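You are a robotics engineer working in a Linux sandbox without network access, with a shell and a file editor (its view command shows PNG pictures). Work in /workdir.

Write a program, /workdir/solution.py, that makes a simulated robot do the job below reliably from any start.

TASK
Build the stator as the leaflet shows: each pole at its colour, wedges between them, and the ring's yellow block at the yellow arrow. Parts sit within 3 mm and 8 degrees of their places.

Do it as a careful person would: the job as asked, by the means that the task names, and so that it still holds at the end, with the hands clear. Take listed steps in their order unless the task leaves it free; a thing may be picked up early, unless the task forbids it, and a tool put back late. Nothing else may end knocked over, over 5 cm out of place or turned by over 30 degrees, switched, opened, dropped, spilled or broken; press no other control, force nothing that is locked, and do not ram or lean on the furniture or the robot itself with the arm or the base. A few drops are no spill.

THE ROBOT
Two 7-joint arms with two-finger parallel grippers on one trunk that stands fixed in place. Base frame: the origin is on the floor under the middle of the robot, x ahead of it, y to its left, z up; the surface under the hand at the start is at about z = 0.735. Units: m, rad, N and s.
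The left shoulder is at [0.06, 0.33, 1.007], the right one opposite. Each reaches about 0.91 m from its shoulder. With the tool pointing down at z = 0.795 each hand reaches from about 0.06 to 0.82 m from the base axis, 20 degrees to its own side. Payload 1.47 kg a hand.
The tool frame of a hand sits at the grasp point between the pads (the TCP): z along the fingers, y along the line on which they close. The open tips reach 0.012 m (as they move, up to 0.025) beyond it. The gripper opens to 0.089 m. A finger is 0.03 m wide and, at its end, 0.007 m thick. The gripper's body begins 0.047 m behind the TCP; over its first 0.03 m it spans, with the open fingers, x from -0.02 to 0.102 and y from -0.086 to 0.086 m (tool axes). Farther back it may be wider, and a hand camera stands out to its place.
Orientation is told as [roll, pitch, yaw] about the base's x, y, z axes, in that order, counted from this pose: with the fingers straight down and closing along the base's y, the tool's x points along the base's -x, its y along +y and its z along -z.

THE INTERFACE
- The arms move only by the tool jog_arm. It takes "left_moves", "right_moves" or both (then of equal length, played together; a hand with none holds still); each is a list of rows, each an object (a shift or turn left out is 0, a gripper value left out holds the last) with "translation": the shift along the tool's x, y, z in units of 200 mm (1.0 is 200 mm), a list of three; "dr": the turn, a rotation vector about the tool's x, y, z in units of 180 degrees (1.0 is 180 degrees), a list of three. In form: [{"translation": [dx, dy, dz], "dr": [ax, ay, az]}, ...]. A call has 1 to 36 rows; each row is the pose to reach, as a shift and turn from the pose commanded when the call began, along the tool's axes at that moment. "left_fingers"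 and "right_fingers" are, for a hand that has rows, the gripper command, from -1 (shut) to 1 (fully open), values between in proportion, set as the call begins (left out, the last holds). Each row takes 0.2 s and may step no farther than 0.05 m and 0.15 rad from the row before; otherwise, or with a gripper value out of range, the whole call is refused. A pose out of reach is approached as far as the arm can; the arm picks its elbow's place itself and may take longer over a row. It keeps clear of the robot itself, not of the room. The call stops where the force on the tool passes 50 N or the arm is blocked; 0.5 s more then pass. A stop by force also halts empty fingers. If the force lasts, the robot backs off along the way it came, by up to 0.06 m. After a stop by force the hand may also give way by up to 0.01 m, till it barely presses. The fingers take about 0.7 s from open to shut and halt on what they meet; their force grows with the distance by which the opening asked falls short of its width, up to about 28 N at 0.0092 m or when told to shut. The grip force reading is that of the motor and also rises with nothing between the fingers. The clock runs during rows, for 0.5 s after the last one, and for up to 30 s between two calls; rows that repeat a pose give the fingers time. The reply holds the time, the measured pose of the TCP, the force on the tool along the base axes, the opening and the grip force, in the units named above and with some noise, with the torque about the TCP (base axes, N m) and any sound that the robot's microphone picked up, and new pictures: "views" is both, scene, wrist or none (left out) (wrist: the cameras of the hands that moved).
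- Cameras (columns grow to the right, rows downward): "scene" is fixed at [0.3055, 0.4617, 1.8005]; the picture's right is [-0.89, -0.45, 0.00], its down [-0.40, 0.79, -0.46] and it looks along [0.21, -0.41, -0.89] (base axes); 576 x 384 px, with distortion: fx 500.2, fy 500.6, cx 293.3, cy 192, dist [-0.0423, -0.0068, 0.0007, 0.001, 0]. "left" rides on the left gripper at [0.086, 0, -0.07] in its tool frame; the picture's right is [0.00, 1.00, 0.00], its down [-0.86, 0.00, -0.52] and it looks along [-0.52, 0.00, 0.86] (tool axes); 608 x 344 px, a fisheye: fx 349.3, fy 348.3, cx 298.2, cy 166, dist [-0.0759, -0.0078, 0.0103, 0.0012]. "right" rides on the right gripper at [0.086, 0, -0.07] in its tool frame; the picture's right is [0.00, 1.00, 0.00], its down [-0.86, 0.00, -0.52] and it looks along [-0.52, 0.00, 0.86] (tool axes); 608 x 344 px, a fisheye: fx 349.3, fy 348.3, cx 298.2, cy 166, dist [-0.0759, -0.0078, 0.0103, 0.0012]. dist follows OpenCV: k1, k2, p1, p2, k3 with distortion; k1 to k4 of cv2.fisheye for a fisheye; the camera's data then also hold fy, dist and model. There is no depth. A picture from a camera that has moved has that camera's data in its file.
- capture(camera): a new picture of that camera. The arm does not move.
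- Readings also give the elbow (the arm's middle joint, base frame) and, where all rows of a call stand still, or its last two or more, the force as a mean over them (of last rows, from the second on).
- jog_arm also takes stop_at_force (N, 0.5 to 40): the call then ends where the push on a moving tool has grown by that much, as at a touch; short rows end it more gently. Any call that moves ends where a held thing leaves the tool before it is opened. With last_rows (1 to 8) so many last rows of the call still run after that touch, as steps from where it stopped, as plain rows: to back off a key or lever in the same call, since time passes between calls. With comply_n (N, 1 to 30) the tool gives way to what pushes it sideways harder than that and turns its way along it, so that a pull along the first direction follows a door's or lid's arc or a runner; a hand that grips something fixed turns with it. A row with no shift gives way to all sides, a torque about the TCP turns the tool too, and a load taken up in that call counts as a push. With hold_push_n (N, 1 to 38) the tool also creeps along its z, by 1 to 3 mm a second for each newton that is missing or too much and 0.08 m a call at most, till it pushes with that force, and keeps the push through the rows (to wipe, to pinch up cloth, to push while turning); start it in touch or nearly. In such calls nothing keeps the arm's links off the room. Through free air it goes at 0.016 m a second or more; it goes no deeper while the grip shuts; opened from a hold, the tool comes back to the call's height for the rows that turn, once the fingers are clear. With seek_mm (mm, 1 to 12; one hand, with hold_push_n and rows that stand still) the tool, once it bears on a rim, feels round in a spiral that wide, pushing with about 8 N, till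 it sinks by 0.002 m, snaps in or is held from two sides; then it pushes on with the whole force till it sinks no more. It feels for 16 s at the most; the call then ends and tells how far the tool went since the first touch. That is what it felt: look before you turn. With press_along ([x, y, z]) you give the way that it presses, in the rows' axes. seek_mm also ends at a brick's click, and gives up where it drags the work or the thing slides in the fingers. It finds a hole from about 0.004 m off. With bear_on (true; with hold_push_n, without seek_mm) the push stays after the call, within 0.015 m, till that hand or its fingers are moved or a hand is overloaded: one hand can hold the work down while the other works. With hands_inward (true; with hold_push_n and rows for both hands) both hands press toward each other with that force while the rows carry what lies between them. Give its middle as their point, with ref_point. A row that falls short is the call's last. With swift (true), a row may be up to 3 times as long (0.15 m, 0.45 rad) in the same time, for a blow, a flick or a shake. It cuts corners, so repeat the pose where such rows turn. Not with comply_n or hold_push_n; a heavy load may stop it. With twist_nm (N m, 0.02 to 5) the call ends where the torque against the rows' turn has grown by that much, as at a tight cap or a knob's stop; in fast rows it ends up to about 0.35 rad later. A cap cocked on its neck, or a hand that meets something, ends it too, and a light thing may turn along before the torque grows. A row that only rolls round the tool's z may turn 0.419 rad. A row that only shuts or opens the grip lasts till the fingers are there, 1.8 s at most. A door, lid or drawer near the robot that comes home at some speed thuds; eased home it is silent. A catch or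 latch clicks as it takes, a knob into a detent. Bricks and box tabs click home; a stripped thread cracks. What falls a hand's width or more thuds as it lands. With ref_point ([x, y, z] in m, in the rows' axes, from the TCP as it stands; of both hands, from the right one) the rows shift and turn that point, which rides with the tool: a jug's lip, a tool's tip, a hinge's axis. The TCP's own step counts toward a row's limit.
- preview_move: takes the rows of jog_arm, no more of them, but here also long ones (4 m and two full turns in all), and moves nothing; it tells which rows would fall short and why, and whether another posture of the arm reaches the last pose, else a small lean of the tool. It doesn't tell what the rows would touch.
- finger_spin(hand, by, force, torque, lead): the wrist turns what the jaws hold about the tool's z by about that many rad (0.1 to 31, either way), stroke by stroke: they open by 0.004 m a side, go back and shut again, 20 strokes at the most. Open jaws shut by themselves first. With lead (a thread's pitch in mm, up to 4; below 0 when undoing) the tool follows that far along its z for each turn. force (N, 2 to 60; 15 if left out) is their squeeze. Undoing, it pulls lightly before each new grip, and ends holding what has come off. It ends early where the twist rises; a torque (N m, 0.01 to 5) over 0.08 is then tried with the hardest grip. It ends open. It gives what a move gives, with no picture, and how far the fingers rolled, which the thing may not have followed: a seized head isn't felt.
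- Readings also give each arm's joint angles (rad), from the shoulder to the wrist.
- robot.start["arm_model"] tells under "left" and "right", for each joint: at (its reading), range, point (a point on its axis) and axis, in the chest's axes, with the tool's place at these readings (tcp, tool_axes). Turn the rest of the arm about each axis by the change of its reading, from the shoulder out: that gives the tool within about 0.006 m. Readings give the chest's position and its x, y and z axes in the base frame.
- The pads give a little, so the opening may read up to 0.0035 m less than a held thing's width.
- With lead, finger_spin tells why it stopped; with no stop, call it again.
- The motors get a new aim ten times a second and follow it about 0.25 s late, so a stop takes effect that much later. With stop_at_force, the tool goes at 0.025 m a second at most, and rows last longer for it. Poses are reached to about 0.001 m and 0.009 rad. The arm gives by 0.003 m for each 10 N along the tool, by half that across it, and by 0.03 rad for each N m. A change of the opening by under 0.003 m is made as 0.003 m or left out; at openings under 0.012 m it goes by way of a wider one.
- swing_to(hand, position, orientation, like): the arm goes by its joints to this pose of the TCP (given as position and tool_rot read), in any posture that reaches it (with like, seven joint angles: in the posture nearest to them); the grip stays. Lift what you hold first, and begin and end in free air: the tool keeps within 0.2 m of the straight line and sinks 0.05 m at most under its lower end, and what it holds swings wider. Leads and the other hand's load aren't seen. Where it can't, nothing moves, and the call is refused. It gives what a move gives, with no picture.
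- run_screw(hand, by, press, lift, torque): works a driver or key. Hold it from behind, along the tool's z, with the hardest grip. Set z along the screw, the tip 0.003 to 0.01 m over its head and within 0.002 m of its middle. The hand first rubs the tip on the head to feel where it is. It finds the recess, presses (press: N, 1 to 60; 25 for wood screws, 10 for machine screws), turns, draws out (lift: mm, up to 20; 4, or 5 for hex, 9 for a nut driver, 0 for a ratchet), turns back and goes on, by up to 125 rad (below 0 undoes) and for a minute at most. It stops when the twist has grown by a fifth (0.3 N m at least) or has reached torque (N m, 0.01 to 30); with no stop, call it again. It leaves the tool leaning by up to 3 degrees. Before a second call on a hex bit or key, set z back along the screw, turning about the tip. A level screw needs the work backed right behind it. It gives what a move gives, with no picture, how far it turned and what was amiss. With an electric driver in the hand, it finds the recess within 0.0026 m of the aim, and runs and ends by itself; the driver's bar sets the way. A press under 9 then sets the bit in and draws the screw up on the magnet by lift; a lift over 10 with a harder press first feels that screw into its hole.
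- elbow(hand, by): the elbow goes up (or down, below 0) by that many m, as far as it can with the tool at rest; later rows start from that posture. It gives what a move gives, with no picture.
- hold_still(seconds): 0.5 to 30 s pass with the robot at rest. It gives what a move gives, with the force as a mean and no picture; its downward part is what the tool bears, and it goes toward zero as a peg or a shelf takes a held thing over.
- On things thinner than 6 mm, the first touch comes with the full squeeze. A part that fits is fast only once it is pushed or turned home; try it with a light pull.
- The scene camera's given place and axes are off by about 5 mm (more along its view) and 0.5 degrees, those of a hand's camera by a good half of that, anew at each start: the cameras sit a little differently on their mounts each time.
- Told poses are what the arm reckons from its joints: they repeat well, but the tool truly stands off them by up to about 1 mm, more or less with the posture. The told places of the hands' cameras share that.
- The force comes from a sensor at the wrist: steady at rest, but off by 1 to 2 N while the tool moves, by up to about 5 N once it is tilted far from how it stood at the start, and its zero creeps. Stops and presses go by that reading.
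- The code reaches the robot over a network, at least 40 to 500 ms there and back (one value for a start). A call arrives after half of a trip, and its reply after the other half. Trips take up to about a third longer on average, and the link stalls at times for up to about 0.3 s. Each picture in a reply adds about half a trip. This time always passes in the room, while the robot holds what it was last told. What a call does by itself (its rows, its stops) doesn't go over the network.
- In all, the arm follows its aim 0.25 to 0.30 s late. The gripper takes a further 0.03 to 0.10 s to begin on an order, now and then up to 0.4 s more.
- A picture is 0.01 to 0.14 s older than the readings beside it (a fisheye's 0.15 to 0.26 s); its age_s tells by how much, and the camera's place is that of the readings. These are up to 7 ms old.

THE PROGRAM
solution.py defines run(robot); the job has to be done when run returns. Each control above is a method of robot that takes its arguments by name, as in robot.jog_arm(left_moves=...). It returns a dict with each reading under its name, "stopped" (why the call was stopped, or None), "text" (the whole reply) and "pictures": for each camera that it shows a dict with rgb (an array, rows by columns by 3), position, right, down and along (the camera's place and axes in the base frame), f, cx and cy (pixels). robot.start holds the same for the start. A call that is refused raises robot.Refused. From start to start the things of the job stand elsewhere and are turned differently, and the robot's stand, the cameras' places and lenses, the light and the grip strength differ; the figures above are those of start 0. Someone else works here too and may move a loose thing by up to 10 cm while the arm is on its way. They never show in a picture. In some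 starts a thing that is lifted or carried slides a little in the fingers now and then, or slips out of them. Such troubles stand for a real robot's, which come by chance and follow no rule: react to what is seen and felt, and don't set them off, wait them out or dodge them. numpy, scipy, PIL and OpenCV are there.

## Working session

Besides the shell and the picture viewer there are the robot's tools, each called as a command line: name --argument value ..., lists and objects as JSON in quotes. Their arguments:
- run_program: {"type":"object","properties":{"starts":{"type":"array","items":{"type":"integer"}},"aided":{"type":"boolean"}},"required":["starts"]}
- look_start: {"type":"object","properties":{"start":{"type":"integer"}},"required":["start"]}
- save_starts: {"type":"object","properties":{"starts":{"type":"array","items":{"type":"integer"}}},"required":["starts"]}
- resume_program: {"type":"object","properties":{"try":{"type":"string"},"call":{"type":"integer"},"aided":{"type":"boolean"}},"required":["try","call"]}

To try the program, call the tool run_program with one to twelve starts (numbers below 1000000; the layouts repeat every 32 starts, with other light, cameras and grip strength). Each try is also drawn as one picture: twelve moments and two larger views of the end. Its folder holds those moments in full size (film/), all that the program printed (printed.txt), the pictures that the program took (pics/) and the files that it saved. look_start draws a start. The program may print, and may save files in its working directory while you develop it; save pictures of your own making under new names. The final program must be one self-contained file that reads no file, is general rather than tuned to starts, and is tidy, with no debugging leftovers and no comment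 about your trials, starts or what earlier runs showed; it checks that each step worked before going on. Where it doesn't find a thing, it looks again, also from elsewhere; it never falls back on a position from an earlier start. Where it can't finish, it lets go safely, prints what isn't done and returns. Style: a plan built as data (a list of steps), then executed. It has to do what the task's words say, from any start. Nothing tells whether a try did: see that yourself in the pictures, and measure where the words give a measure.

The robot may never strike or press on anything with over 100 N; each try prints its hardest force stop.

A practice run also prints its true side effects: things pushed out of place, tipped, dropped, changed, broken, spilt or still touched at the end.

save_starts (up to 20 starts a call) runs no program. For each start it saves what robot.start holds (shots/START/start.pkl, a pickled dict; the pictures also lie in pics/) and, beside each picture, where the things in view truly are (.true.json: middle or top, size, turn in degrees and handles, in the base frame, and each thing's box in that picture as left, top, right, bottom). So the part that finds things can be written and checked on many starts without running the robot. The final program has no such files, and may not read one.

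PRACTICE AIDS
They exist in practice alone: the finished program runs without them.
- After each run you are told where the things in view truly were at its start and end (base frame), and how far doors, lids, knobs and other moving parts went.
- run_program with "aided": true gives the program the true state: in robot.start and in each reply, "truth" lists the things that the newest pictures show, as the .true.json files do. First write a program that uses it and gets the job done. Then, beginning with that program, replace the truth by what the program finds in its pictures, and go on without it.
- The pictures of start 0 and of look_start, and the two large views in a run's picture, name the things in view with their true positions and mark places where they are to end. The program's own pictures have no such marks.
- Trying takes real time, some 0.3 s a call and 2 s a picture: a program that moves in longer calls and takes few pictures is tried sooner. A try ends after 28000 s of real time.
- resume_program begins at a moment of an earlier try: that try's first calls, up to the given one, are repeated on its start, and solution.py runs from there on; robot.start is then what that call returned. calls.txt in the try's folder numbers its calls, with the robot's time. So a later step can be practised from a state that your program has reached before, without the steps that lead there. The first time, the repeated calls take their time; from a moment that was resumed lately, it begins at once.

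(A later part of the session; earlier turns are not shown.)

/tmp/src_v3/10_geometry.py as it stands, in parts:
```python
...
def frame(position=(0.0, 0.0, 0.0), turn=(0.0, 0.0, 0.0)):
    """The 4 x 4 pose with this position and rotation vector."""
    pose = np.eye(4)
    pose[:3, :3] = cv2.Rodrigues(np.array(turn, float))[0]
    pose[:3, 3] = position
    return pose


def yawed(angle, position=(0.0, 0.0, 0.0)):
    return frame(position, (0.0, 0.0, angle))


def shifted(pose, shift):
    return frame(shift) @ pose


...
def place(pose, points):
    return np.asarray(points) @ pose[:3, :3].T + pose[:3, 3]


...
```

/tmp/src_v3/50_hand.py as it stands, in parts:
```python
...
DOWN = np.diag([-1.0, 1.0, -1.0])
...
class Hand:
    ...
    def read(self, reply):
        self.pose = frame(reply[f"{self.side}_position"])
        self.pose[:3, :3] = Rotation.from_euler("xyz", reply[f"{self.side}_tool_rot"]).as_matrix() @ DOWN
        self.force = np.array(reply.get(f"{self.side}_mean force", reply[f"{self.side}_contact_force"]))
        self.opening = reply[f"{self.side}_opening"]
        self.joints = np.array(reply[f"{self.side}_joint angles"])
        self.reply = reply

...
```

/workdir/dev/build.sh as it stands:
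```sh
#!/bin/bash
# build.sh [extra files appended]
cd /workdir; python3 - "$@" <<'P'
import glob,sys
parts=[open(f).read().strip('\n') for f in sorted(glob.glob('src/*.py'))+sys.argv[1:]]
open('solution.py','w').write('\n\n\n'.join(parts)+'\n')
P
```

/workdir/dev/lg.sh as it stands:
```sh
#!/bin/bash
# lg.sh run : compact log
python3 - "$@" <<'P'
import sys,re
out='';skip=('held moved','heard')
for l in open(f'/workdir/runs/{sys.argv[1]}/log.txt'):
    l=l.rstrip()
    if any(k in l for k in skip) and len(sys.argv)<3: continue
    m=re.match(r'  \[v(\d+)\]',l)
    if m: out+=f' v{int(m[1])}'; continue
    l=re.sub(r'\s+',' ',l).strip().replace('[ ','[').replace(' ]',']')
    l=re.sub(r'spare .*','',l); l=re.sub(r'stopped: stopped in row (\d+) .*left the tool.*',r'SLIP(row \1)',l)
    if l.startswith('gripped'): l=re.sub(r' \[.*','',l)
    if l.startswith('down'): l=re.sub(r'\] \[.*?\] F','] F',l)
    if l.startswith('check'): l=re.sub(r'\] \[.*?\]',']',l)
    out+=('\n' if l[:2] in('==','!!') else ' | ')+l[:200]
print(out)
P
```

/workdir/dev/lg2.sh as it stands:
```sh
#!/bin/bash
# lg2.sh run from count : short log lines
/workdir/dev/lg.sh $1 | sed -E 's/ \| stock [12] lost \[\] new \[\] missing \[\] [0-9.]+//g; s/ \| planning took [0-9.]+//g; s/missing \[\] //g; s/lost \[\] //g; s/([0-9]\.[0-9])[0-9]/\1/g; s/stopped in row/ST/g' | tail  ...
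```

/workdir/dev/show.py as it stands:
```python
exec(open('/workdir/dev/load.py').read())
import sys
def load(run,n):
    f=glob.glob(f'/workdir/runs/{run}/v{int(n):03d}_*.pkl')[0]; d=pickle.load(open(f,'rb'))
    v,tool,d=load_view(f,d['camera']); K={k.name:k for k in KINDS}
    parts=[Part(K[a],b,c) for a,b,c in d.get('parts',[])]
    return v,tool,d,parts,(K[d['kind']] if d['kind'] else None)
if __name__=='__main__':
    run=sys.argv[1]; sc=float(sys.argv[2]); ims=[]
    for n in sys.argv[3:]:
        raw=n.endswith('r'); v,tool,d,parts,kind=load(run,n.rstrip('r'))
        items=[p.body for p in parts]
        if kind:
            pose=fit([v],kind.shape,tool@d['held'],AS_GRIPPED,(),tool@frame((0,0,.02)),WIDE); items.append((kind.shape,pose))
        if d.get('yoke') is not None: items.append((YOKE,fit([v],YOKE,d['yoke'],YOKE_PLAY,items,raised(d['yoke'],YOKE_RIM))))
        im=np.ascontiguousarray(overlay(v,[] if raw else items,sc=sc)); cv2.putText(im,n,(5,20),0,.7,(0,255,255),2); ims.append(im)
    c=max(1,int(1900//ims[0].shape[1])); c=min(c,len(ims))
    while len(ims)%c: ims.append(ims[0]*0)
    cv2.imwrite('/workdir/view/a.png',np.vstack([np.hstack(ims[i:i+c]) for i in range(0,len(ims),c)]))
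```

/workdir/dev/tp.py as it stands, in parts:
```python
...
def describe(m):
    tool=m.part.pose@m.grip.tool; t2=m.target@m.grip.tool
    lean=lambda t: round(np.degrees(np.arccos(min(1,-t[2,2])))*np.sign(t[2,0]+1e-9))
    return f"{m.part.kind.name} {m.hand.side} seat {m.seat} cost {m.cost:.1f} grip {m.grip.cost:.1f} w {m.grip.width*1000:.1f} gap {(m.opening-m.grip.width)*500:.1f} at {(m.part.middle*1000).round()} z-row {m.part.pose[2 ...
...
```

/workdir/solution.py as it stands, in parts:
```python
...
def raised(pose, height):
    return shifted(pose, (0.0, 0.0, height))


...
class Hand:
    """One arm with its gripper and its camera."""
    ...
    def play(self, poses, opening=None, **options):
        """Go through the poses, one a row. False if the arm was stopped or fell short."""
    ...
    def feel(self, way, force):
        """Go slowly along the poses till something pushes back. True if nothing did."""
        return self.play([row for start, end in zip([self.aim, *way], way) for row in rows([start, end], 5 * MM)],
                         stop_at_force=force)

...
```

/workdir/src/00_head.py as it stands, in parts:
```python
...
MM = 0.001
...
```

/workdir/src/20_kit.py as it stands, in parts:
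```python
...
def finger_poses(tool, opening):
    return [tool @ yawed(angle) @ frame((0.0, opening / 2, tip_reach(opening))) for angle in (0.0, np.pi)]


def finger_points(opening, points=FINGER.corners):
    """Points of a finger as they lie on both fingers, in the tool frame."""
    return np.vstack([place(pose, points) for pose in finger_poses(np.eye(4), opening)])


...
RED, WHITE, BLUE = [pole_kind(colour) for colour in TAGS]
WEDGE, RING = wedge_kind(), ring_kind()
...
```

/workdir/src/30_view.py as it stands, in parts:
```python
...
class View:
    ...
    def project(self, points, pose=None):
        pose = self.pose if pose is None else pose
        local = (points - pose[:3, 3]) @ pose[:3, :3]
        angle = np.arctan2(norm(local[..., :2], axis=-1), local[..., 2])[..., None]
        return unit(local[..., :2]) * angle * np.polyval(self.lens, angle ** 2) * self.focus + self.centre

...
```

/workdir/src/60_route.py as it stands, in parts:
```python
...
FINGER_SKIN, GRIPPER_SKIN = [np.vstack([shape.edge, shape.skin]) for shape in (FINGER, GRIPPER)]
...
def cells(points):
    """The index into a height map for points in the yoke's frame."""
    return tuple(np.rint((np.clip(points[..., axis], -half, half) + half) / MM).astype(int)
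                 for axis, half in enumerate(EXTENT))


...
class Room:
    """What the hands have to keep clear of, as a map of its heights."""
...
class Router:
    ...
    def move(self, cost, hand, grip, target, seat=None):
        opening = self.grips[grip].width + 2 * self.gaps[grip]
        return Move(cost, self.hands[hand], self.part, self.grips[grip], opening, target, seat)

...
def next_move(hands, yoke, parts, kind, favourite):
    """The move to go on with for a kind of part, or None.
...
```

View /workdir/view/a.png

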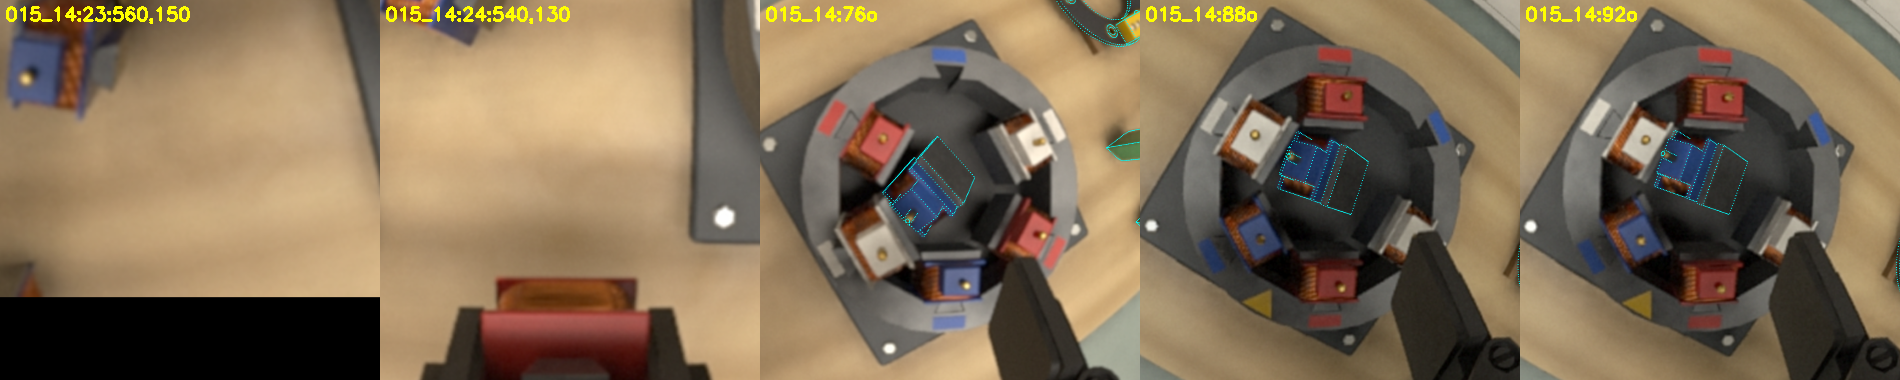

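```bash
cd /workdir; export OMP_NUM_THREADS=1; cat > /tmp/c.py <<'P'
exec(open('/workdir/dev/show.py').read().split("if __name__")[0])
np.set_printoptions(precision=1,suppress=True)
v,tool,d,parts,kind=load('015_start14',24); yoke=d['yoke']; room=Room(yoke,parts)
print(tool[:3,:3].round(2).tolist(),tool[:3,3]*1000,[(p.kind.name,(p.middle*1000).round()) for p in parts if p.kind is not WEDGE])
for name,pts in (('fing',finger_points(0.032,FINGER_SKIN)),('grip',GRIPPER_SKIN),('load',place(d['held'],kind.shape.skin))):
    P=place(room.local@tool,pts); gap=P[:,2]-room.coarse[cells(P)]; i=gap.argmin(); print(name,gap[i]*1000,pts[i]*1000,place(tool,pts[i])*1000)
print(d['left_elbow'],d['left_joint angles'])
P
python3 /tmp/c.py; grep -n '16[0-4]\.' runs/015_start14/calls.txt | cut -c1-250; python3 dev/tp.py 015_14:77 | head -2; python3 dev/show.py 015_start14 1.5 24r 26r
```

```text
[[0.96, 0.0, 0.29], [-0.02, -1.0, 0.06], [0.29, -0.06, -0.96]] [502.8 125.7 872.6] [('white pole', array([607., 242., 784.])), ('white pole', array([715., 236., 786.])), ('blue pole', array([514., 240., 786.])), ('blue pole', array([612., 175., 786.])), ('ring', array([ 671., -214.,  765.])), ('red pole', array([559., -24., 797.]))]
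fing 97.3067473882592 [-12.6  22.9  24.5] [497.8 104.5 844.1]
grip 122.87439842210526 [ 47.1  86.  -47. ] [534.5  36.3 925.7]
load 96.89659578676888 [  7.  -15.4  33.4] [519.1 142.9 843.6]
[0.1248, 0.302, 1.2962] [0.215, 0.066, 0.265, 2.334, -0.401, 0.546, 0.792]
91:91 161.9 s jog_arm
92:92 162.8 s jog_arm
93:93 164.0 s jog_arm
-- 015_14:77 blue pole [('blue pole', [607.0, 13.0, 795.0], [-0.57, 0.0, 0.82])]
blue pole left seat None cost 18.3 grip 6.0 w 17.6 gap 6.0 at [607.  13. 795.] z-row [-0.57  0.    0.82] lean 0 -> [533. 298. 747.] [0. 0. 1.] lean -35 1.5
```

View /workdir/view/a.png

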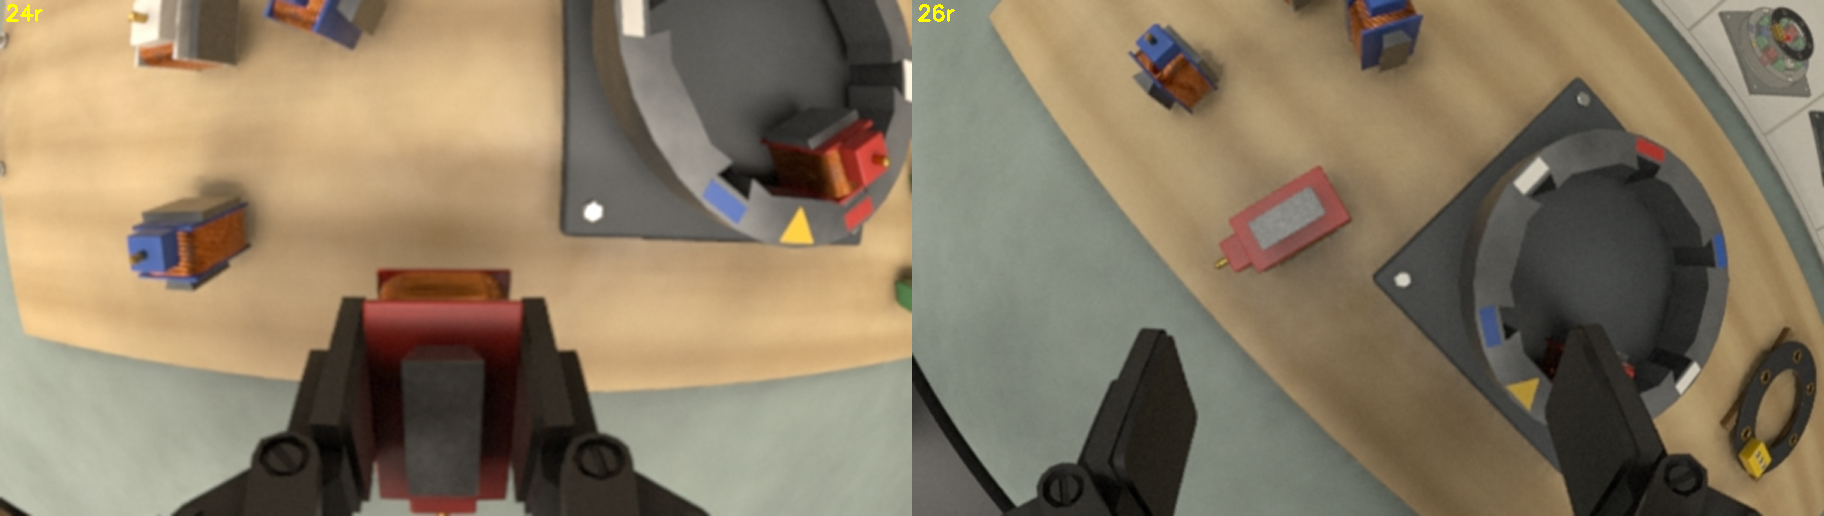

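```bash
cd /workdir; sed -n 86,94p runs/015_start14/calls.txt; cp solution.py /tmp/sol_015.py; cat > /tmp/exp.py <<'P'
def run(robot):
    class R:
        start=dict(robot.start); jog_arm=robot.jog_arm
    print(list(robot.start["pictures"]))
    R.start.setdefault("chest position",[0,0,1.007])
    h=Hand(R,"left",[]); h.robot=robot
    print(h.pose[:3,3])
    for k in range(10):
        ok=h.feel([raised(h.aim,-0.01)],6.0)
        r=robot.hold_still(seconds=0.5)
        print(ok,h.pose[:3,3].round(4),h.force,r["left_contact_force"],r["left_ft_torque"],h.reply["left_elbow"],h.joints, h.reply["stopped"])
        if not ok: break
    h.play([h.aim],views="both")
P
dev/build.sh /tmp/exp.py
```

```text
86 154.2 s jog_arm
87 155.4 s jog_arm
88 156.9 s jog_arm
89 158.9 s jog_arm
90 159.7 s jog_arm
91 161.9 s jog_arm
92 162.8 s jog_arm
93 164.0 s jog_arm
94 165.0 s jog_arm
```

resume_program --try "runs/015_start14" --call 90

```text
start 14: the program ran to its end; ended at 171 s after 11 calls; force stops 0; side effects: none; picture: runs/016_start14/film.png
truly, at the start (base frame, m): red wound pole middle [0.526, 0.181, 0.784], turned 92.0 degrees; green slot wedge middle [0.487, -0.15, 0.78], turned -90.0 degrees; white wound pole middle [0.607, 0.242, 0.784], turned 0.0 degrees; green slot wedge middle [0.487, -0.212, 0.78], turned -90.0 degrees; blue wound pole middle [0.515, 0.24, 0.784], turned 90.0 degrees; green slot wedge middle [0.487, -0.274, 0.78], turned -90.0 degrees; red wound pole middle [0.698, 0.165, 0.784], turned -90.0 degrees; green slot wedge middle [0.552, -0.15, 0.78], turned -90.0 degrees; white wound pole middle [0.715, 0.236, 0.784], turned 40.0 degrees; green slot wedge middle [0.552, -0.212, 0.78], turned -90.0 degrees; blue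 wound pole middle [0.614, 0.176, 0.784], turned 163.0 degrees; green slot wedge middle [0.552, -0.274, 0.78], turned -90.0 degrees; connection ring middle [0.672, -0.215, 0.767], turned -90.0 degrees; stator yoke middle [0.602, 0.0, 0.775], turned -90.0 degrees
truly, at the end (base frame, m): red wound pole middle [0.56, -0.024, 0.796], turned 120.0 degrees; green slot wedge middle [0.487, -0.15, 0.78], turned -90.0 degrees; white wound pole middle [0.607, 0.242, 0.784], turned 0.0 degrees; green slot wedge middle [0.487, -0.212, 0.78], turned -90.0 degrees; blue wound pole middle [0.515, 0.24, 0.784], turned 90.0 degrees; green slot wedge middle [0.487, -0.274, 0.78], turned -90.0 degrees; red wound pole middle [0.497, 0.146, 0.763], turned -91.0 degrees; green slot wedge middle [0.552, -0.15, 0.78], turned -90.0 degrees; white wound pole middle [0.715, 0.236, 0.784], turned 40.0 degrees; green slot wedge middle [0.552, -0.212, 0.78], turned -90.0 degrees; blue wound pole middle [0.611, 0.175, 0.784], turned 156.0 degrees; green slot wedge middle [0.552, -0.274, 0.78], turned -90.0 degrees; connection ring middle [0.672, -0.215, 0.767], turned -90.0 degrees; stator yoke middle [0.602, 0.0, 0.775], turned -90.0 degrees; stator kit board middle [0.602, 0.0, 0.757], turned -90.0 degrees; stator leaflet middle [0.9, -0.048, 0.868], turned -89.0 degrees
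['left']
[0.5029 0.1258 0.8725]
True [0.5032 0.1255 0.8629] [ 0.2 -0.3 -0.9] [0.2, -0.2, -1.1] [0.03, 0.05, 0.01] [0.1322, 0.3, 1.294] [ 0.215  0.089  0.26   2.337 -0.428  0.524  0.815] None
True [0.5024 0.126  0.8527] [ 0.1 -0.2 -1.3] [0.1, -0.3, -1.2] [0.03, 0.04, 0.01] [0.1381, 0.2989, 1.293] [ 0.218  0.11   0.253  2.346 -0.457  0.496  0.841] None
True [0.5028 0.1264 0.8427] [ 0.1 -0.4 -1.2] [0.3, -0.6, -1.2] [0.08, 0.06, 0.03] [0.1449, 0.2979, 1.291] [ 0.222  0.134  0.244  2.349 -0.489  0.473  0.867] None
True [0.5023 0.1261 0.8324] [ 0.2 -0.4 -1.2] [0.0, -0.4, -1.1] [0.05, 0.03, 0.01] [0.152, 0.2961, 1.2881] [ 0.227  0.159  0.234  2.353 -0.522  0.449  0.897] None
False [0.5028 0.1263 0.8224] [ 0.2 -0.4  0.8] [0.2, -0.3, 0.8] [0.05, 0.07, 0.01] [0.1588, 0.2951, 1.2859] [ 0.234  0.185  0.223  2.353 -0.557  0.428  0.927] stopped in row 2 (left hand): the held thing left the tool; the commanded pose is now the measured one
```

```bash
cd /workdir; export OMP_NUM_THREADS=1; cat > /tmp/c.py <<'P'
exec(open('/workdir/dev/tp.py').read().split("if __name__=='__main__':\n  for")[0])
np.set_printoptions(precision=2,suppress=True)
class R: start=pickle.load(open(f'/workdir/shots/14/start.pkl','rb'))
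v,tool,d,parts,kind=load('015_start14',78); yoke=d['yoke']
hands=[Hand(R,x,parts) for x in('left','right')]
m=next_move(hands,yoke,parts,BLUE,None); T=m.part.pose@m.grip.tool; print(describe(m)); print(T[:3,:3],T[:3,3]*1000)
for p in parts:
    if p.kind is not WEDGE: print(p.kind.name,place(p.pose,(-.00487,0,.075))*1000)
P
python3 /tmp/c.py; grep -n -B3 -A1 'met something' runs/015_start14/log.txt | cut -c1-200 | head -20;  dev/lg2.sh 015_start8 1 100 330 | sed -n '12,24p'
```

```text
blue pole left seat None cost 18.3 grip 6.0 w 17.6 gap 6.0 at [607.  13. 795.] z-row [-0.57  0.    0.82] lean 0 -> [533. 298. 747.] [0. 0. 1.] lean -35
[[ 0.22 -0.97 -0.  ]
 [-0.97 -0.22 -0.  ]
 [-0.    0.   -1.  ]] [602.71  31.75 843.57]
ring [ 667.09 -215.01  832.07]
red pole [563.03 -21.54 834.36]
red pole [637.99  22.24 834.63]
white pole [600.96  43.44 835.17]
white pole [601.5  -43.85 834.11]
blue pole [563.25  22.08 834.59]
blue pole [602.93  30.72 827.8 ]
215-  [v077] t=677.6
216-  sight 0.65
217-== blue pole left None 18.3 lean 0.0 [606.9  13.3 794.6] tilt 35.07 gripcost 6.0 gap 6.0 -> [533.  297.9 746.7] 0
218:!! seat blue pole 2: the fingers met something on their way to the blue pole [603.4  31.2 857. ] 687.1
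219-  [v078] t=695.4
--
222-  [v081] t=704.6
223-  sight 0.61
224-== blue pole left None 18.5 lean 0.0 [606.8  13.2 794.5] tilt 35.28 gripcost 6.0 gap 6.0 -> [533.  297.9 746.7] 0
225:!! seat blue pole 2: the fingers met something on their way to the blue pole [603.3  31.2 857.1] 714.9
226-  [v082] t=722.6
--
229-  [v085] t=736.1
230-  sight 0.59
231-== blue pole right None 18.4 lean 0.0 [605.8  12.6 789.6] tilt 37.16 gripcost 6.0 gap 6.0 -> [533.7 212.8 746.7] 0
232:!! seat blue pole 2: the fingers met something on their way to the blue pole [602.3  32.3 856.3] 745.0
233-  [v086] t=752.2
--
236-  [v089] t=762.3
237-  sight 0.67
== blue pole left 0 0.1 lean 10.1 [605.9 166.1 785.3] tilt 0.1 gripcost 0.0 gap 6.0 -> [559.7 24.8 759.4] 0 | gripped 18.1 18.0 | FORCED DROP at row 7 of 6
!! seat blue pole 1: the blue pole slipped out of the fingers [566.1 21.1 925.4] 341.0 v35 v36 | stock 2 new [('blue pole', [600, -4, 775], 90)] 2.8 v37 v38 | sight 0.6
== blue pole left None 28.4 lean 0.0 [599.9 -3.5 775.8] tilt 90.0 gripcost 5.2 gap 2.0 -> [686.8 287.8 764.2] 90 | gripped 15.6 15.7 | SLIP(row 10)
!! seat blue pole 1: the blue pole slipped out of the fingers [655.5 208.2 895.6] 378.8 v39 v40 | stock 2 new [('blue pole', [653, 156, 762], 90)] 3.8 v41 | sight 0.6
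== blue pole left 0 0.1 lean 0.2 [515.2 240.7 784.6] tilt 0.2 gripcost 0.0 gap 6.0 -> [559.7 24.8 759.4] 0 | gripped 18.1 18.0 | SLIP(row 4)
!! seat blue pole 1: the blue pole slipped out of the fingers [519.6 240.6 913.2] 408.2 v42 v43 | stock 2 new [('blue pole', [515, 241, 785], 0)] 1.8 v44 | sight 0.6
== blue pole left 0 0.2 lean 10.1 [515.2 241. 785.2] tilt 0.1 gripcost 0.0 gap 6.0 -> [559.7 24.8 759.4] 0 | gripped 18.1 18.0 v45 | in hand 0.7 | down [-0.1 0.7 0.] F [-0.2 -0.5 -2.1] True  v46 | check [-0.6 0.1 0.5] 0.6 v47 v48 | sight 0.6
== blue pole left None 16.9 lean 0.2 [653.1 156.2 763.1] tilt 89.8 gripcost 1.0 gap 6.0 -> [580.5 217.8 763.1] 90 | gripped 32.9 33.3 v49 | in hand 0.6 | set down [0.5 -0. -0.5] [0.5 -0.1 -0.4] v50 v51 | sight 0.6
== blue pole left None 8.8 lean 29.7 [580.6 255.3 763.7] tilt 89.6 gripcost 1.2 gap 6.0 -> [624.4 255.1 747.4] 0 | gripped 32.9 33.4 v52 | in hand 0.7 | set down [0.6 -0.4 0.3] [0.8 0.3 -1.] v53 | sight 0.6
== blue pole left 1 0.2 lean 10.1 [623.9 255.1 785.2] tilt 0.1 gripcost 0.0 gap 6.0 -> [644.4 -24.1 759.3] 0 | gripped 18.1 18.0 | FORCED DROP at row 11 of 10
!! seat blue pole 2: the blue pole slipped out of the fingers [641.8 -22.2 924.9] 554.8 v54 v55 | stock 2 new [('blue pole', [610, 1, 774], 90)] 1.5 v56 v57 | sight 0.6
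== blue pole left None 25.7 lean 15.0 [610. 0.9 775.8] tilt 89.9 gripcost 5.2 gap 3.5 -> [536. 292.8 764.3] 90
!! seat blue pole 2: the fingers met something on their way to the blue pole [610.7 0.4 821.4] 587.0 v58 v59 v60 v61 | sight 0.7
```

```bash
cd /workdir; grep -n -B4 -A1 ' 687.1 s' runs/015_start14/calls.txt; grep -n -B4 -A1 ' 587.0 s' runs/015_start8/calls.txt;  cat > /tmp/exp.py <<'P'
def run(robot):
    class R:
        start=dict(robot.start)
    r=robot.jog_arm(left_moves=[{}],views="wrist"); R.start=r
    R.start.setdefault("chest position",[0,0,1.007])
    h=Hand(R,"left",[]); h.robot=robot
    print(h.pose[:3,3],h.opening,robot.start["text"][:600])
    def show():
        r=robot.hold_still(seconds=0.6); F=np.array(r["left_contact_force"]); T=np.array(r["left_ft_torque"])
        print(h.pose[:3,3].round(4),F,T,h.opening,h.reply["stopped"]); return F,T
    h.move(raised(h.aim,0.006)); F0,T0=show()
    h.feel([raised(h.aim,-0.02)],15.0); h.move(raised(h.aim,-0.002)); F,T=show()
    F,T=F-F0,T-T0; print("contact (tool axes, mm)",(h.pose[:3,:3].T@np.cross(F,T)/(F@F)*1000).round(),"F",h.pose[:3,:3].T@F)
    h.play([h.aim],views="both")
P
dev/build.sh /tmp/exp.py
```

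```text
370-370 680.6 s jog_arm
371-371 681.4 s jog_arm
372-372 683.8 s swing_to
373-373 684.8 s jog_arm
374:374 687.1 s jog_arm
375-375 688.7 s jog_arm
274-274 579.2 s jog_arm
275-275 580.2 s jog_arm
276-276 582.5 s swing_to
277-277 583.7 s jog_arm
278:278 587.0 s jog_arm
279-279 588.5 s jog_arm
```

resume_program --try "runs/015_start14" --call 374

```text
start 14: the program ran to its end; ended at 685 s after 7 calls; force stops 0; side effects: st pole2 is still touched; picture: runs/017_start14/film.png
truly, at the start (base frame, m): red wound pole middle [0.526, 0.181, 0.784], turned 92.0 degrees; green slot wedge middle [0.487, -0.15, 0.78], turned -90.0 degrees; white wound pole middle [0.607, 0.242, 0.784], turned 0.0 degrees; green slot wedge middle [0.487, -0.212, 0.78], turned -90.0 degrees; blue wound pole middle [0.515, 0.24, 0.784], turned 90.0 degrees; green slot wedge middle [0.487, -0.274, 0.78], turned -90.0 degrees; red wound pole middle [0.698, 0.165, 0.784], turned -90.0 degrees; green slot wedge middle [0.552, -0.15, 0.78], turned -90.0 degrees; white wound pole middle [0.715, 0.236, 0.784], turned 40.0 degrees; green slot wedge middle [0.552, -0.212, 0.78], turned -90.0 degrees; blue wound pole middle [0.614, 0.176, 0.784], turned 163.0 degrees; green slot wedge middle [0.552, -0.274, 0.78], turned -90.0 degrees; connection ring middle [0.672, -0.215, 0.767], turned -90.0 degrees; stator yoke middle [0.602, 0.0, 0.775], turned -90.0 degrees
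truly, at the end (base frame, m): red wound pole middle [0.56, -0.024, 0.796], turned 120.0 degrees; green slot wedge middle [0.487, -0.15, 0.78], turned -90.0 degrees; white wound pole middle [0.608, 0.24, 0.784], turned 4.0 degrees; green slot wedge middle [0.487, -0.212, 0.78], turned -90.0 degrees; blue wound pole middle [0.56, 0.025, 0.797], turned 60.0 degrees; green slot wedge middle [0.487, -0.274, 0.78], turned -90.0 degrees; red wound pole middle [0.684, 0.204, 0.763], turned 44.0 degrees; green slot wedge middle [0.552, -0.15, 0.78], turned -90.0 degrees; white wound pole middle [0.611, 0.006, 0.775], turned 163.0 degrees; green slot wedge middle [0.552, -0.212, 0.78], turned -90.0 degrees; blue wound pole middle [0.314, 0.011, 0.751], turned 157.0 degrees; green slot wedge middle [0.552, -0.274, 0.78], turned -90.0 degrees; connection ring middle [0.672, -0.215, 0.767], turned -90.0 degrees; stator yoke middle [0.602, 0.0, 0.775], turned -90.0 degrees; stator kit board middle [0.602, 0.0, 0.757], turned -90.0 degrees; stator leaflet middle [0.9, -0.048, 0.868], turned -89.0 degrees
[0.6027 0.0317 0.8433] 0.0297 clock: 678.2
left_position: [0.6027, 0.0317, 0.8432]
left_tool_rot: [-0.004, -0.002, 1.796]
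left_contact_force: [0.4, 0.0, 0.5]
left_ft_torque: [0.0, 0.07, 0.0]
left_opening: 0.0297
left_gripper_force: 0.1
left_joint angles: [0.482, 0.627, 0.028, 1.527, -0.024, 0.988, -0.827]
left_elbow: [0.249, 0.229, 1.2141]
right_position: [0.4943, -0.5169, 1.0302]
right_tool_rot: [0.0, 0.245, 2.85]
right_contact_force: [-0.8, 0.8, -0.2]
right_ft_torque: [-0.13, -0.11, -0.01]
right_opening: 0.0372
right_gripper_force: 0.0
right_joint angles: [-0.394, -0.202, -0.023, 2.147, 0.031, 0.953, -0.141]
right_elbow:
[0.6025 0.0317 0.8502] [0.3 0.1 0.3] [ 0.    0.06 -0.01] 0.0297 None
[0.6026 0.032  0.839 ] [0.6 0.2 0.2] [-0.01  0.04  0.  ] 0.0297 None
contact (tool axes, mm) [16. 13. 45.] F [-0.03078326 -0.31435293  0.10116632]
```

resume_program --try "runs/015_start8" --call 278

```text
start 8: the program ran to its end; ended at 597 s after 7 calls; force stops 0; side effects: st pole0 is still touched; picture: runs/018_start8/film.png
truly, at the start (base frame, m): red wound pole middle [0.534, 0.178, 0.784], turned -5.0 degrees; green slot wedge middle [0.487, -0.15, 0.78], turned -90.0 degrees; white wound pole middle [0.607, 0.242, 0.784], turned 0.0 degrees; green slot wedge middle [0.487, -0.212, 0.78], turned -90.0 degrees; blue wound pole middle [0.515, 0.24, 0.784], turned 90.0 degrees; green slot wedge middle [0.487, -0.274, 0.78], turned -90.0 degrees; red wound pole middle [0.698, 0.165, 0.784], turned -90.0 degrees; green slot wedge middle [0.552, -0.15, 0.78], turned -90.0 degrees; white wound pole middle [0.681, 0.224, 0.784], turned 46.0 degrees; green slot wedge middle [0.552, -0.212, 0.78], turned -90.0 degrees; blue wound pole middle [0.605, 0.165, 0.784], turned 90.0 degrees; green slot wedge middle [0.552, -0.274, 0.78], turned -90.0 degrees; connection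 ring middle [0.672, -0.215, 0.767], turned -90.0 degrees; stator yoke middle [0.602, 0.0, 0.775], turned -90.0 degrees; stator kit board middle [0.602, 0.0, 0.757], turned -90.0 degrees
truly, at the end (base frame, m): red wound pole middle [0.644, 0.024, 0.796], turned -60.0 degrees; green slot wedge middle [0.487, -0.15, 0.78], turned -90.0 degrees; white wound pole middle [0.602, -0.048, 0.796], turned -179.0 degrees; green slot wedge middle [0.487, -0.212, 0.78], turned -90.0 degrees; blue wound pole middle [0.56, 0.024, 0.796], turned 60.0 degrees; green slot wedge middle [0.487, -0.274, 0.78], turned -90.0 degrees; red wound pole middle [0.56, -0.025, 0.796], turned 120.0 degrees; green slot wedge middle [0.552, -0.15, 0.78], turned -90.0 degrees; white wound pole middle [0.602, 0.049, 0.796], turned 0.0 degrees; green slot wedge middle [0.552, -0.212, 0.78], turned -90.0 degrees; blue wound pole middle [0.61, 0.0, 0.775], turned -133.0 degrees; green slot wedge middle [0.552, -0.274, 0.78], turned -90.0 degrees; connection ring middle [0.672, -0.215, 0.767], turned -90.0 degrees; stator yoke middle [0.602, 0.0, 0.775], turned -90.0 degrees; stator kit board middle [0.602, 0.0, 0.757], turned -90.0 degrees; stator leaflet middle [0.89, 0.02, 0.868], turned -92.0 degrees
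[6.111e-01 6.000e-04 8.214e-01] 0.0224 clock: 587.0
left_position: [0.6106, 0.0005, 0.8212]
left_tool_rot: [0.0, 0.26, 2.384]
left_contact_force: [0.0, 0.0, 0.4]
left_ft_torque: [-0.01, 0.04, 0.0]
left_opening: 0.0224
left_gripper_force: 0.1
left_joint angles: [0.7, 0.597, -0.194, 1.742, 0.297, 0.576, -0.436]
left_elbow: [0.2251, 0.204, 1.2211]
right_position: [0.4942, -0.5117, 1.0281]
right_tool_rot: [-0.002, 0.244, 2.843]
right_contact_force: [-0.8, -0.2, 0.8]
right_ft_torque: [0.02, -0.08, 0.0]
right_opening: 0.0243
right_gripper_force: 0.0
right_joint angles: [-0.391, -0.208, -0.016, 2.159, 0.031, 0.948, -0.126]
right_elbow: [0
[6.109e-01 7.000e-04 8.274e-01] [ 0.4  0.2 -0.4] [-0.04  0.03  0.  ] 0.0224 None
[0.6112 0.     0.8214] [-0.8  0.5  3. ] [0.08 0.01 0.04] 0.0224 None
contact (tool axes, mm) [-19. -29.  -4.] F [-0.14806227  0.59206945 -3.56616479]
```

```bash
cd /workdir; ls runs/018_start8/pics | tail -4; cat > /tmp/exp.py <<'P'
import pickle
def run(robot):
    L,R=Hand(robot,"left",[]),Hand(robot,"right",[])
    spot=np.array([0.5,0.05,1.0])
    def go(h,T):
        a=Rotation.from_matrix(T[:3,:3]@DOWN).as_euler("xyz")
        h.read(robot.swing_to(hand=h.side,position=T[:3,3].tolist(),orientation=a.tolist())); h.aim=T
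    n=0
    for heading in (np.pi/2, 0.0):
        T=yawed(heading,spot)@frame(turn=(np.pi,0,0)); go(L,T)
        C=frame(spot+(0,-0.17,0.02)); C[:3,:3]=np.array([[1,0,0],[0,0,-1],[0,1,0.]]).T
        go(R,C@inv(R.camera))
        for o in (0.02,0.045,0.077):
            L.play([L.aim]*4,o); R.play([R.aim]*2,views="wrist"); n+=1
            pickle.dump({k:v for k,v in R.reply.items() if k!="text"},open(f"side{n}.pkl","wb"))
        go(R,shifted(C@inv(R.camera),(0,-0.1,0)))
P
dev/build.sh /tmp/exp.py; sed -n 1,3p runs/015_start8/calls.txt
```

```text
331_left.json
331_left.png
331_scene.json
331_scene.png
1 3.5 s swing_to
2 7.5 s swing_to
3 8.5 s jog_arm
```

resume_program --try "runs/015_start8" --call 0

```text
refused: call: 1 to 846 in that try
```

run_program --starts '[0]'

```text
start 0: the program crashed; ended at 3 s after 2 calls; force stops 0; side effects: none; picture: runs/019_start0/film.png
truly, at the start (base frame, m): red wound pole middle [0.518, 0.215, 0.784], turned -90.0 degrees; green slot wedge middle [0.487, -0.1, 0.78], turned -90.0 degrees; white wound pole middle [0.607, 0.292, 0.784], turned 0.0 degrees; green slot wedge middle [0.487, -0.162, 0.78], turned -90.0 degrees; blue wound pole middle [0.515, 0.29, 0.784], turned 90.0 degrees; green slot wedge middle [0.487, -0.224, 0.78], turned -90.0 degrees; red wound pole middle [0.698, 0.215, 0.784], turned -90.0 degrees; green slot wedge middle [0.552, -0.1, 0.78], turned -90.0 degrees; white wound pole middle [0.698, 0.307, 0.784], turned -157.0 degrees; green slot wedge middle [0.552, -0.162, 0.78], turned -90.0 degrees; blue wound pole middle [0.622, 0.22, 0.784], turned 143.0 degrees; green slot wedge middle [0.552, -0.224, 0.78], turned -90.0 degrees; connection ring middle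 [0.672, -0.165, 0.767], turned -90.0 degrees; stator yoke middle [0.602, 0.05, 0.775], turned -90.0 degrees; stator kit board middle [0.602, 0.05, 0.757], turned -90.0 degrees
truly, at the end (base frame, m): red wound pole middle [0.518, 0.215, 0.784], turned -90.0 degrees; green slot wedge middle [0.487, -0.1, 0.78], turned -90.0 degrees; white wound pole middle [0.607, 0.292, 0.784], turned 0.0 degrees; green slot wedge middle [0.487, -0.162, 0.78], turned -90.0 degrees; blue wound pole middle [0.515, 0.29, 0.784], turned 90.0 degrees; green slot wedge middle [0.487, -0.224, 0.78], turned -90.0 degrees; red wound pole middle [0.698, 0.215, 0.784], turned -90.0 degrees; green slot wedge middle [0.552, -0.1, 0.78], turned -90.0 degrees; white wound pole middle [0.698, 0.307, 0.784], turned -157.0 degrees; green slot wedge middle [0.552, -0.162, 0.78], turned -90.0 degrees; blue wound pole middle [0.622, 0.22, 0.784], turned 143.0 degrees; green slot wedge middle [0.552, -0.224, 0.78], turned -90.0 degrees; connection ring middle [0.672, -0.165, 0.767], turned -90.0 degrees; stator yoke middle [0.602, 0.05, 0.775], turned -90.0 degrees; stator kit board middle [0.602, 0.05, 0.757], turned -90.0 degrees; stator leaflet middle [0.902, 0.09, 0.868], turned -90.0 degrees
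Traceback (most recent call last):
  File "solution.py", line 1640, in run
    go(R,C@inv(R.camera))
    ~~^^^^^^^^^^^^^^^^^^^
  File "solution.py", line 1635, in go
    h.read(robot.swing_to(hand=h.side,position=T[:3,3].tolist(),orientation=a.tolist())); h.aim=T
           ~~~~~~~~~~~~~~^^^^^^^^^^^^^^^^^^^^^^^^^^^^^^^^^^^^^^^^^^^^^^^^^^^^^^^^^^^^^^
Refused: it found no way there; nothing moved
```

```bash
cd /workdir; export OMP_NUM_THREADS=1; cat > /tmp/c.py <<'P'
exec(open('/workdir/dev/show.py').read().split("if __name__")[0])
ims=[]
for run,n in (('015_start14',24),('015_start14',28)):
    v,tool,d,parts,kind=load(run,n); o=d['left_opening']; sc=5
    im=cv2.resize((255*(v.rgb/255).clip(0,1)**0.5).astype(np.uint8),None,fx=sc,fy=sc,interpolation=cv2.INTER_CUBIC)[:,:,::-1].copy()
    F=finger_poses(tool,o)[0]
    px=lambda P:((v.project(place(F,np.array(P)*MM))+.5)*sc-.5).round().astype(np.int32)
    for z in range(0,-80,-10):
        u=px([(12,y,z) for y in range(-10,61,2)]); cv2.polylines(im,[u],False,(0,255,255),1); cv2.putText(im,str(z),tuple(u[-1]),0,.6,(0,255,255),1)
    for y in range(-10,61,10):
        u=px([(12,y,z) for z in range(0,-80,-2)]); cv2.polylines(im,[u],False,(0,255,255),1); cv2.putText(im,str(y),tuple(u[0]),0,.6,(0,0,255),2)
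    x0=px([(12,-15,0)])[0,0]; ims.append(im[-900:,x0-60:x0+840]); print(o)
cv2.imwrite('/workdir/view/a.png',np.hstack(ims))
P
python3 /tmp/c.py
```

```text
0.0311
0.0381
```

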